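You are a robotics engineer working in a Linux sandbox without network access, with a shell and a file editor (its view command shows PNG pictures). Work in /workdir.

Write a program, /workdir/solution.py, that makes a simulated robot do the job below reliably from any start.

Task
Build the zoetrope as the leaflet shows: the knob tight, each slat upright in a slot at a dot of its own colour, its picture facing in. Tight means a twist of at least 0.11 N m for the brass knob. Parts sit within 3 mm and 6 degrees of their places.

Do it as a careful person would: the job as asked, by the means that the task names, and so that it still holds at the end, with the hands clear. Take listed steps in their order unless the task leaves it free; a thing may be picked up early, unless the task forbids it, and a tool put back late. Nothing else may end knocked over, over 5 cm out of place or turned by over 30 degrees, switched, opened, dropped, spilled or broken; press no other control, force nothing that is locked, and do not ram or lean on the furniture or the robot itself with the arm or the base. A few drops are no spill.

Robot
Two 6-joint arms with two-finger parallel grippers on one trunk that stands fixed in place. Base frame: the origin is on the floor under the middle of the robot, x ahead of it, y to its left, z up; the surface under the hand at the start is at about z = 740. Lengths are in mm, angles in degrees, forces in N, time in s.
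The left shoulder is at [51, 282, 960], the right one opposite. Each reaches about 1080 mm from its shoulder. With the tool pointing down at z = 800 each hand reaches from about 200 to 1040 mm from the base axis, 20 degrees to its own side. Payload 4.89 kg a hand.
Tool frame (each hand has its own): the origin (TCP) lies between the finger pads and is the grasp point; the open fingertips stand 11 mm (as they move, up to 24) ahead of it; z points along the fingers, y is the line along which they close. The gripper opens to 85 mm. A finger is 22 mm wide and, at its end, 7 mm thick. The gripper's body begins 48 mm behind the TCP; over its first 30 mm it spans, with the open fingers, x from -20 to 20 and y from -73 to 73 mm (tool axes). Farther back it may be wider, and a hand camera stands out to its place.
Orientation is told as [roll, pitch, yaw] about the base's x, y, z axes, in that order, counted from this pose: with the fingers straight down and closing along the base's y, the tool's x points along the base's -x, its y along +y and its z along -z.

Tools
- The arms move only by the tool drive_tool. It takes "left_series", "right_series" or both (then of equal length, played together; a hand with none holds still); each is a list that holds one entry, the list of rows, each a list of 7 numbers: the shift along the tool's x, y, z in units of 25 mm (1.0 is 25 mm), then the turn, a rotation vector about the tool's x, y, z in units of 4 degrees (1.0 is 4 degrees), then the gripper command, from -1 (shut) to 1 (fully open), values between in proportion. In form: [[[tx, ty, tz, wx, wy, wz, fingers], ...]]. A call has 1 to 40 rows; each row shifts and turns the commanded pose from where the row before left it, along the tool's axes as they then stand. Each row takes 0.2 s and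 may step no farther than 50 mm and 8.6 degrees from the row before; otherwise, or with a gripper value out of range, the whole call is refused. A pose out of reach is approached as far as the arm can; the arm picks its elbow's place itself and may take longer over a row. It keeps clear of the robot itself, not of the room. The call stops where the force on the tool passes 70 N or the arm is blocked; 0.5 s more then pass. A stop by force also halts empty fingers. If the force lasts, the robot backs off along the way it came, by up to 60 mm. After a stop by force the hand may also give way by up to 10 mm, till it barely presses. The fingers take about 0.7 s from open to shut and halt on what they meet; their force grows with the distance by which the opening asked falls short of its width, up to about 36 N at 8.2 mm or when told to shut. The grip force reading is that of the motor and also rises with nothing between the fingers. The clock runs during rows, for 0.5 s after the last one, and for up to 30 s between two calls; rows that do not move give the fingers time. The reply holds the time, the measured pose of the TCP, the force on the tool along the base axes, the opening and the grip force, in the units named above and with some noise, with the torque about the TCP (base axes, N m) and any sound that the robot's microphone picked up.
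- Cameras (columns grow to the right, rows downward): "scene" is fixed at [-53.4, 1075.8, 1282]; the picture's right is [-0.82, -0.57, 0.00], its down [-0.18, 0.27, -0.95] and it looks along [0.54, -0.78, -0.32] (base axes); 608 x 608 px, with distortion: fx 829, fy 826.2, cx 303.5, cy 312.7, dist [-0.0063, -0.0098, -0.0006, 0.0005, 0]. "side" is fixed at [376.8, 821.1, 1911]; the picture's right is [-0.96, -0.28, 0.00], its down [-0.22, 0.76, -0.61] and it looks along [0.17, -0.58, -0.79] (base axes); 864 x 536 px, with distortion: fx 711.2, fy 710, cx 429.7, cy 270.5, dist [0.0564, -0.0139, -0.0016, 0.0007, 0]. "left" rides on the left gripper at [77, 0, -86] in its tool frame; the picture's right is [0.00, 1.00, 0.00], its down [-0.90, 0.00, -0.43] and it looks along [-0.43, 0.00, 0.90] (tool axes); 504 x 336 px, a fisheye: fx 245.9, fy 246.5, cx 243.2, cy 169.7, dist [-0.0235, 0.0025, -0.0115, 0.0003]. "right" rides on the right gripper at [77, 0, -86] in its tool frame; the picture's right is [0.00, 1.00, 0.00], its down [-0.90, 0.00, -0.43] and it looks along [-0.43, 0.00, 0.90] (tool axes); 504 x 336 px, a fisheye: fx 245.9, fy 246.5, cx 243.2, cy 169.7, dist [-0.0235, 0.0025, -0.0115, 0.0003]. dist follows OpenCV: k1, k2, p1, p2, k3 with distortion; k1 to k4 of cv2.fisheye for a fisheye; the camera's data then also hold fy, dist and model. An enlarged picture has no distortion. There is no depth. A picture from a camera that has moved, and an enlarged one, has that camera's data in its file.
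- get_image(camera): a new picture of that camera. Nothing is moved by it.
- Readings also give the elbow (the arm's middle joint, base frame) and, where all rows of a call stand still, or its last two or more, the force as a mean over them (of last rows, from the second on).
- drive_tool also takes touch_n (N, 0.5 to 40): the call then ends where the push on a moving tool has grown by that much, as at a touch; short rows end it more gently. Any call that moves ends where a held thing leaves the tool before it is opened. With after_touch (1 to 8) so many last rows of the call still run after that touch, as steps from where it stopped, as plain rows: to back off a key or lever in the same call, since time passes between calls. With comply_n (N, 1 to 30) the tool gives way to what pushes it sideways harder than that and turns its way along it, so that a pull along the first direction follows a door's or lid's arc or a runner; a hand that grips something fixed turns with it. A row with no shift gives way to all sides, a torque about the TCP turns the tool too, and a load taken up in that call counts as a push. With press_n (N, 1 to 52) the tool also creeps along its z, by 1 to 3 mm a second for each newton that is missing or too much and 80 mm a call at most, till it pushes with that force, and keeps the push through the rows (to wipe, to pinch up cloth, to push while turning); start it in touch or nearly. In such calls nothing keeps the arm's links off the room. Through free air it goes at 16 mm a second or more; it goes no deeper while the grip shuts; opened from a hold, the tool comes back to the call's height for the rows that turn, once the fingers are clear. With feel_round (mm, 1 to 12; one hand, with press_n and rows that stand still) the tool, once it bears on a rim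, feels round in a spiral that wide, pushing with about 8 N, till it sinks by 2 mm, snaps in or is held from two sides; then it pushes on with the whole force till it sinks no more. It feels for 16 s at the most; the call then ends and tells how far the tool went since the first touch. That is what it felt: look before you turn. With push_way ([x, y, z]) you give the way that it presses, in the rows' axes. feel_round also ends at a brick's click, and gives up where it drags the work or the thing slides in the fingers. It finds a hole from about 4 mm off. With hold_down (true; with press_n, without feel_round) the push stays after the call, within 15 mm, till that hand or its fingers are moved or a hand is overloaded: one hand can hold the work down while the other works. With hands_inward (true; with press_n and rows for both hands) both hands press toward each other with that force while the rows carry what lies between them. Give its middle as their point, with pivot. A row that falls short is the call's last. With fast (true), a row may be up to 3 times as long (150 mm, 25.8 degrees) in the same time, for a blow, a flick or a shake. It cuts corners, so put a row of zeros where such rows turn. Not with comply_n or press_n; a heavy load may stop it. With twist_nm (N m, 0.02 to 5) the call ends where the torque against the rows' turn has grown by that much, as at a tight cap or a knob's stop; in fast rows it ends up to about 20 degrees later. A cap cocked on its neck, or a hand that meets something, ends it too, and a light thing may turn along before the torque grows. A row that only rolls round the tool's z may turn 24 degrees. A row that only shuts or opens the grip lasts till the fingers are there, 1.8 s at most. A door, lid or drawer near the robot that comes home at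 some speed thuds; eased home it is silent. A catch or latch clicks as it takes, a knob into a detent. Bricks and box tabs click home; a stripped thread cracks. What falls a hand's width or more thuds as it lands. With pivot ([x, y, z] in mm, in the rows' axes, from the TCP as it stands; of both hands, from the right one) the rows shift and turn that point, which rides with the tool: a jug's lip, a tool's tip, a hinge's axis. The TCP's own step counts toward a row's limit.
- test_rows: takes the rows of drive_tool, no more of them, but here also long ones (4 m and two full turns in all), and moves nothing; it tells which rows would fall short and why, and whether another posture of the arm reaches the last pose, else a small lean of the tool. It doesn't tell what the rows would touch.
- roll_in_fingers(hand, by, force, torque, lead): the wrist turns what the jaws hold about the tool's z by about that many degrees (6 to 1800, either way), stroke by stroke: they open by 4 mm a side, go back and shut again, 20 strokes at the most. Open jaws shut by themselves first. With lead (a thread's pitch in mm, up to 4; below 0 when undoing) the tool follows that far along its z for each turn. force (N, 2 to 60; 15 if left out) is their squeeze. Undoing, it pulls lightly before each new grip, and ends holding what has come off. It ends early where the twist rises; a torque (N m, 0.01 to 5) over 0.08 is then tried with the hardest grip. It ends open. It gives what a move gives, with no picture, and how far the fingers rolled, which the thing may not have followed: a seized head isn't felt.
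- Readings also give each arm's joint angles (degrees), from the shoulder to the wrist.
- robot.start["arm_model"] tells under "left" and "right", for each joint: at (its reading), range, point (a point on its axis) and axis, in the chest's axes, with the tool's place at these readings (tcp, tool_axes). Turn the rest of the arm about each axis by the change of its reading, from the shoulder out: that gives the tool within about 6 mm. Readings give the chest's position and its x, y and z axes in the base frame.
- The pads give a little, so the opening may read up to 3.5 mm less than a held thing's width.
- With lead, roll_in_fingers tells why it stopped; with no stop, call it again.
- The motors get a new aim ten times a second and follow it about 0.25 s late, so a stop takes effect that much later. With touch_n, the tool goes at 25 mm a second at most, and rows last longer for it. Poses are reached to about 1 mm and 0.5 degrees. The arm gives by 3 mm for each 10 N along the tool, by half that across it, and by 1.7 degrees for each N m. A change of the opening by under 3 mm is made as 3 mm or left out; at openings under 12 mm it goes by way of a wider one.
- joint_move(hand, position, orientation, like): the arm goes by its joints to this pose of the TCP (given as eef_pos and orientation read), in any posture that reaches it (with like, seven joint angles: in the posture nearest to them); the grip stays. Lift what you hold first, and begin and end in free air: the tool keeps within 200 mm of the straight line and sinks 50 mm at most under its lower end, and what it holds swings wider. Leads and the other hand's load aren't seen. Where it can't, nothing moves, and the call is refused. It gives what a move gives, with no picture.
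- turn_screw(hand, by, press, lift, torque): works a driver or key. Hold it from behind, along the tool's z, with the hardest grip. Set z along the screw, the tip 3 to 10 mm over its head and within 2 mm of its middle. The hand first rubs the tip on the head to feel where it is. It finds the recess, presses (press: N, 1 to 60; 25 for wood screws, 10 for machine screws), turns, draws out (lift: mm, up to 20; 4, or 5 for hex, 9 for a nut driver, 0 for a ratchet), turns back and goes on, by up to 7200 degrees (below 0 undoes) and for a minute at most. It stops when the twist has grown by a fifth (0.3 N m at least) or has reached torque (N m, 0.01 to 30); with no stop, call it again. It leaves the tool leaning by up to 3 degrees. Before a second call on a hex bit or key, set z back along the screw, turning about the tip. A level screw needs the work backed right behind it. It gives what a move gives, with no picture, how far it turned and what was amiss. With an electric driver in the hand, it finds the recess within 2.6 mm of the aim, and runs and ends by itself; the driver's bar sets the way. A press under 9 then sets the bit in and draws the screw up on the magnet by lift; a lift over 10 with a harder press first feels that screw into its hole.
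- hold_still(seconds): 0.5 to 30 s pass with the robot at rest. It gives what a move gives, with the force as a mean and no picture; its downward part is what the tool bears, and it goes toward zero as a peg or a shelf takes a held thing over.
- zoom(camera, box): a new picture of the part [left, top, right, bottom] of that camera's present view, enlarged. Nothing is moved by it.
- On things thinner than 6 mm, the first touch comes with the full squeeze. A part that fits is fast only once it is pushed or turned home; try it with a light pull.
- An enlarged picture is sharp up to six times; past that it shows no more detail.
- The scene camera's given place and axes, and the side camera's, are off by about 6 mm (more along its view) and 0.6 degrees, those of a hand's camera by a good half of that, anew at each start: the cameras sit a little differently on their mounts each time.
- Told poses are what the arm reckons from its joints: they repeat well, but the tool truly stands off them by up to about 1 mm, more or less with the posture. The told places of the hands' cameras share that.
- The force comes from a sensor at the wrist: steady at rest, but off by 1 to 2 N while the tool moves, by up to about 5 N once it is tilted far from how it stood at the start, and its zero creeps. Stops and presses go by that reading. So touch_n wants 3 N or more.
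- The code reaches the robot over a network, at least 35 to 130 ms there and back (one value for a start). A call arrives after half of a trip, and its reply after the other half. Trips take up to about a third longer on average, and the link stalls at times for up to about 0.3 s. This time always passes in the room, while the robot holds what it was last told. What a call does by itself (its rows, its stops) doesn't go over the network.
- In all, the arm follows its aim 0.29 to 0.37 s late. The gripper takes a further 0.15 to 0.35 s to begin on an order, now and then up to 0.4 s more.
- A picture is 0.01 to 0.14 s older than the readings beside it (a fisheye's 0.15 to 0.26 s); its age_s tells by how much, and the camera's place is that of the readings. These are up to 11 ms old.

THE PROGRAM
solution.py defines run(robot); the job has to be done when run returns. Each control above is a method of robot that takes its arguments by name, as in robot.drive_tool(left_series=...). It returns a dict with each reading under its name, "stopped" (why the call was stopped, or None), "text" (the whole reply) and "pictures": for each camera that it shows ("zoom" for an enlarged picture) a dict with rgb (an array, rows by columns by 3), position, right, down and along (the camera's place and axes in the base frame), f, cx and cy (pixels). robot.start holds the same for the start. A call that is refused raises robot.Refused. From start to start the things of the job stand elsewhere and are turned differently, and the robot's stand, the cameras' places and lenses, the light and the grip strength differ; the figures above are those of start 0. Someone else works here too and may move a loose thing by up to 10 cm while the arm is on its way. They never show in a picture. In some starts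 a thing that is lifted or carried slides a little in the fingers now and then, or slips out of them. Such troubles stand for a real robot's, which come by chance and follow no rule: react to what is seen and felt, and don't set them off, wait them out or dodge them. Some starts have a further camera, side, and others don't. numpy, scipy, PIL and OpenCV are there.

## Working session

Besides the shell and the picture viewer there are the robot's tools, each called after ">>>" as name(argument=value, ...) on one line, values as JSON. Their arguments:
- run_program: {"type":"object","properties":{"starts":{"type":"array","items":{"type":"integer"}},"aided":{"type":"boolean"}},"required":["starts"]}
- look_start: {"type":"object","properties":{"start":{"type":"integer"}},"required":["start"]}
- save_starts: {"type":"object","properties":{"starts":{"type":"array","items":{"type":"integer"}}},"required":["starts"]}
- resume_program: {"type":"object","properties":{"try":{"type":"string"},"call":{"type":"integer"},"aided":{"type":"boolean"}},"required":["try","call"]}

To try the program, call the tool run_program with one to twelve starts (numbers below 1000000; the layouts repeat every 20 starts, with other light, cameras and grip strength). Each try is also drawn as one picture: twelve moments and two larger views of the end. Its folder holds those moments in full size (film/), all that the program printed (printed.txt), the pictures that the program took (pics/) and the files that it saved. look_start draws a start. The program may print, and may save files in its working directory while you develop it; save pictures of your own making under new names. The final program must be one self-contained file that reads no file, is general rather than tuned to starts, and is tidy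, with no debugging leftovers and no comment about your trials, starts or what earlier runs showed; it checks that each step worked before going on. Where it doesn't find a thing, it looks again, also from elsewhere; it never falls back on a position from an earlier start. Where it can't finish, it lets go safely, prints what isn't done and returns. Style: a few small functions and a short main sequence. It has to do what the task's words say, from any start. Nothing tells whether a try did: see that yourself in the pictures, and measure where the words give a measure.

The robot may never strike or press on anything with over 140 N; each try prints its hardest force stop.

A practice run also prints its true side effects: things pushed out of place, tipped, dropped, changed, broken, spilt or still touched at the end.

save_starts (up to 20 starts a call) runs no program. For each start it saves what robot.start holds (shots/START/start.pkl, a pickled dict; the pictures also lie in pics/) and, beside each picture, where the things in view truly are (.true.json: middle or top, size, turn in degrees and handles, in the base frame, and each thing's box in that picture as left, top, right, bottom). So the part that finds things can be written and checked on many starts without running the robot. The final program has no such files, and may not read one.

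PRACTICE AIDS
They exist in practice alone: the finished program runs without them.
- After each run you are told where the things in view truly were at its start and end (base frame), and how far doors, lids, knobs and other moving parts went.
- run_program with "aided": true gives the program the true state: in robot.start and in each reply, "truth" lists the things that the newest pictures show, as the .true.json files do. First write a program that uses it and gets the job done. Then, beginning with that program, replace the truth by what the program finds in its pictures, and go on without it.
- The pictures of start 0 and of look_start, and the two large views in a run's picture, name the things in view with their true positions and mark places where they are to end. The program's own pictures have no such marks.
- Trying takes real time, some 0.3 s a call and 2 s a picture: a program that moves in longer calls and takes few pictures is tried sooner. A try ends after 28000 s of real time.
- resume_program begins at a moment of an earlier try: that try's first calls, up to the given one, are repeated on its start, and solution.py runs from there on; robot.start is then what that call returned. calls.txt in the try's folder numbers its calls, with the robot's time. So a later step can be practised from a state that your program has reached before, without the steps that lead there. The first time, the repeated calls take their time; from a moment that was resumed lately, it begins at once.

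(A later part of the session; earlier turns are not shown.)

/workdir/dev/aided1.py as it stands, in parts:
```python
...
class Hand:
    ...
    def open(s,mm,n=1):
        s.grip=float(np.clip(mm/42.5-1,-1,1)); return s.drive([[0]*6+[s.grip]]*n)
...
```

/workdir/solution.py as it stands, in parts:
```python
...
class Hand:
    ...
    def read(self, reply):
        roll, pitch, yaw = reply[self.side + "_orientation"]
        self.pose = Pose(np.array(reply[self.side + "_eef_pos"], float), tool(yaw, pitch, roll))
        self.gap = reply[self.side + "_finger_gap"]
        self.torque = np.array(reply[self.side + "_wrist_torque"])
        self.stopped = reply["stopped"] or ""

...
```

View /tmp/m.png

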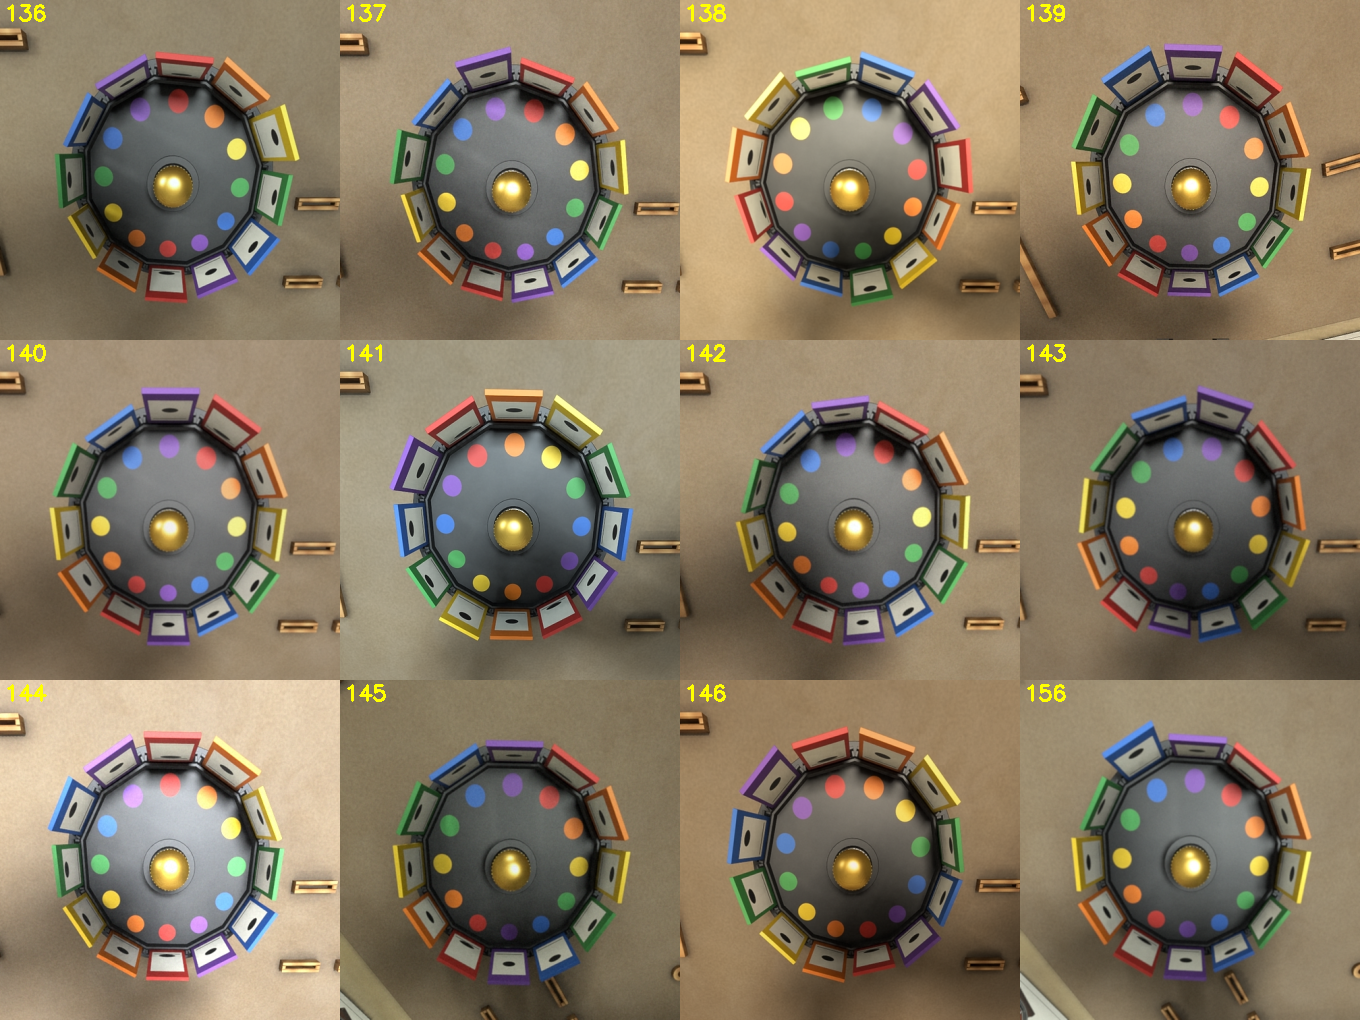

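View /tmp/m2.png

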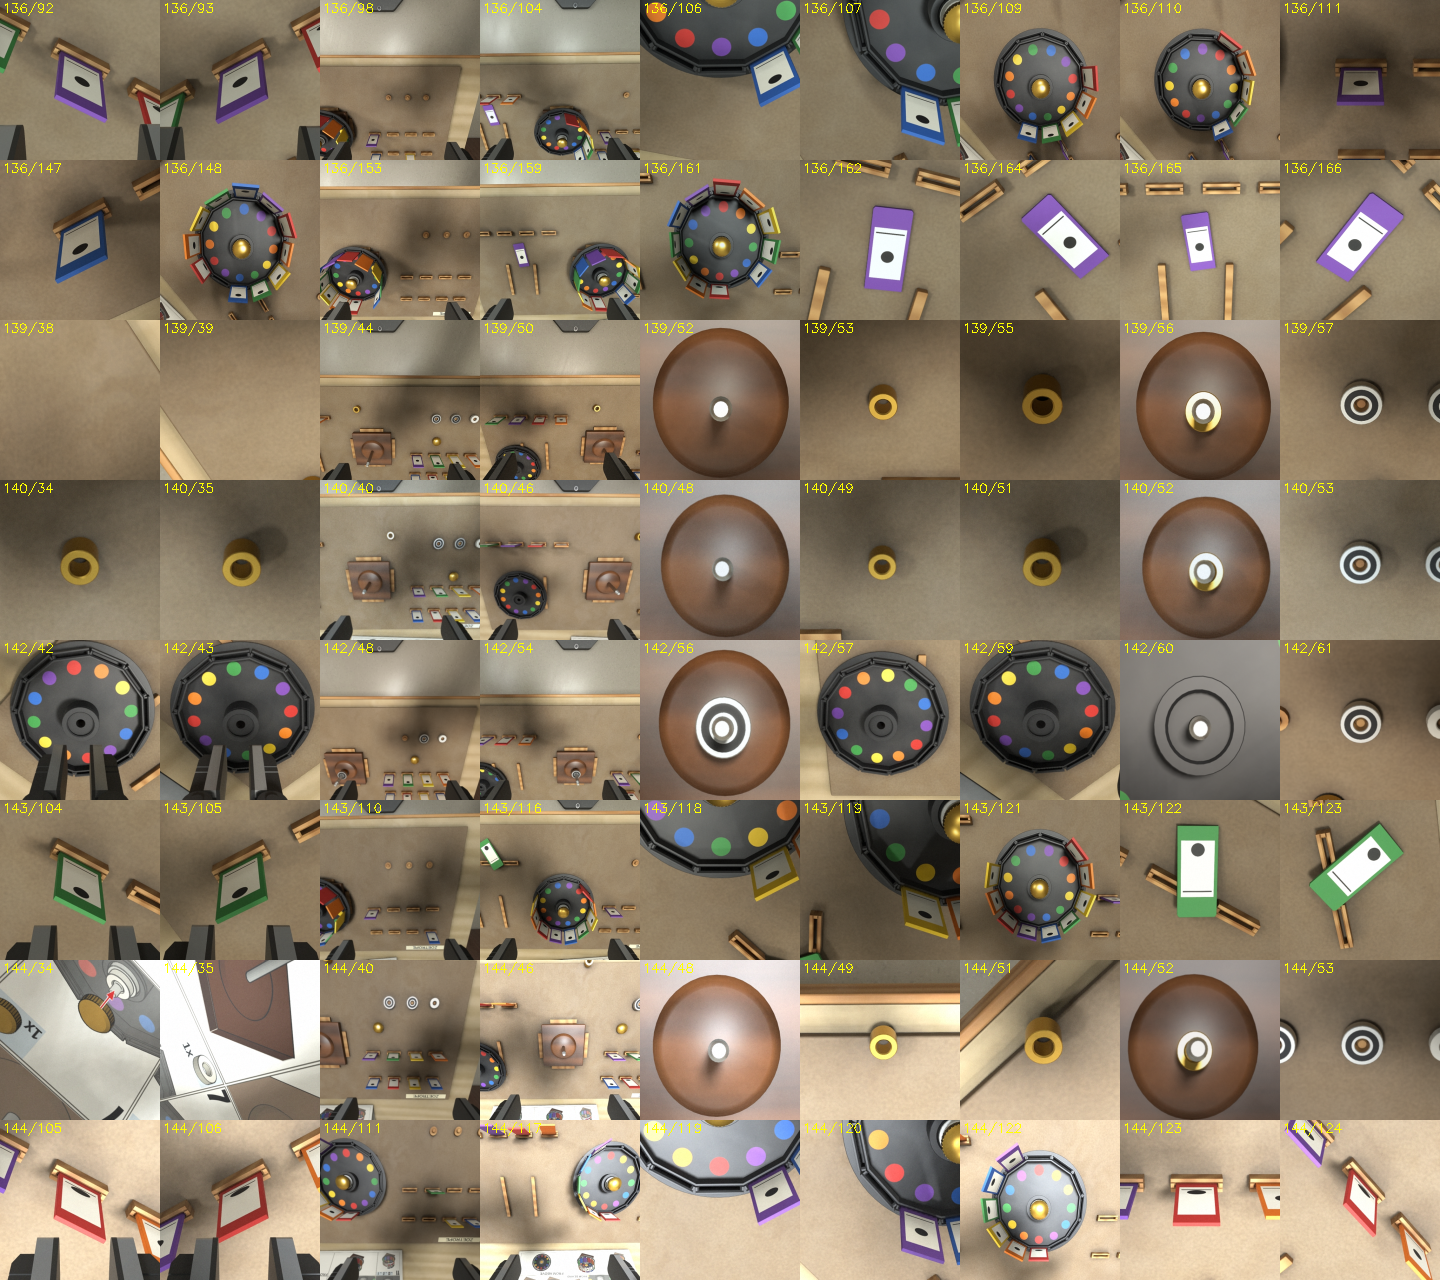

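```bash
cd /workdir && md5sum solution.py dev/final_v10.py && python3 -c "import ast;ast.parse(open('solution.py').read());print('parses')" && wc -l solution.py && grep -nE "open\(|truth|pickle|imwrite|np\.load|np\.save" solution.py | head
```

```text
8772a603f2f253d81eec1956bd65bf63  solution.py
8772a603f2f253d81eec1956bd65bf63  dev/final_v10.py
parses
1487 solution.py
```

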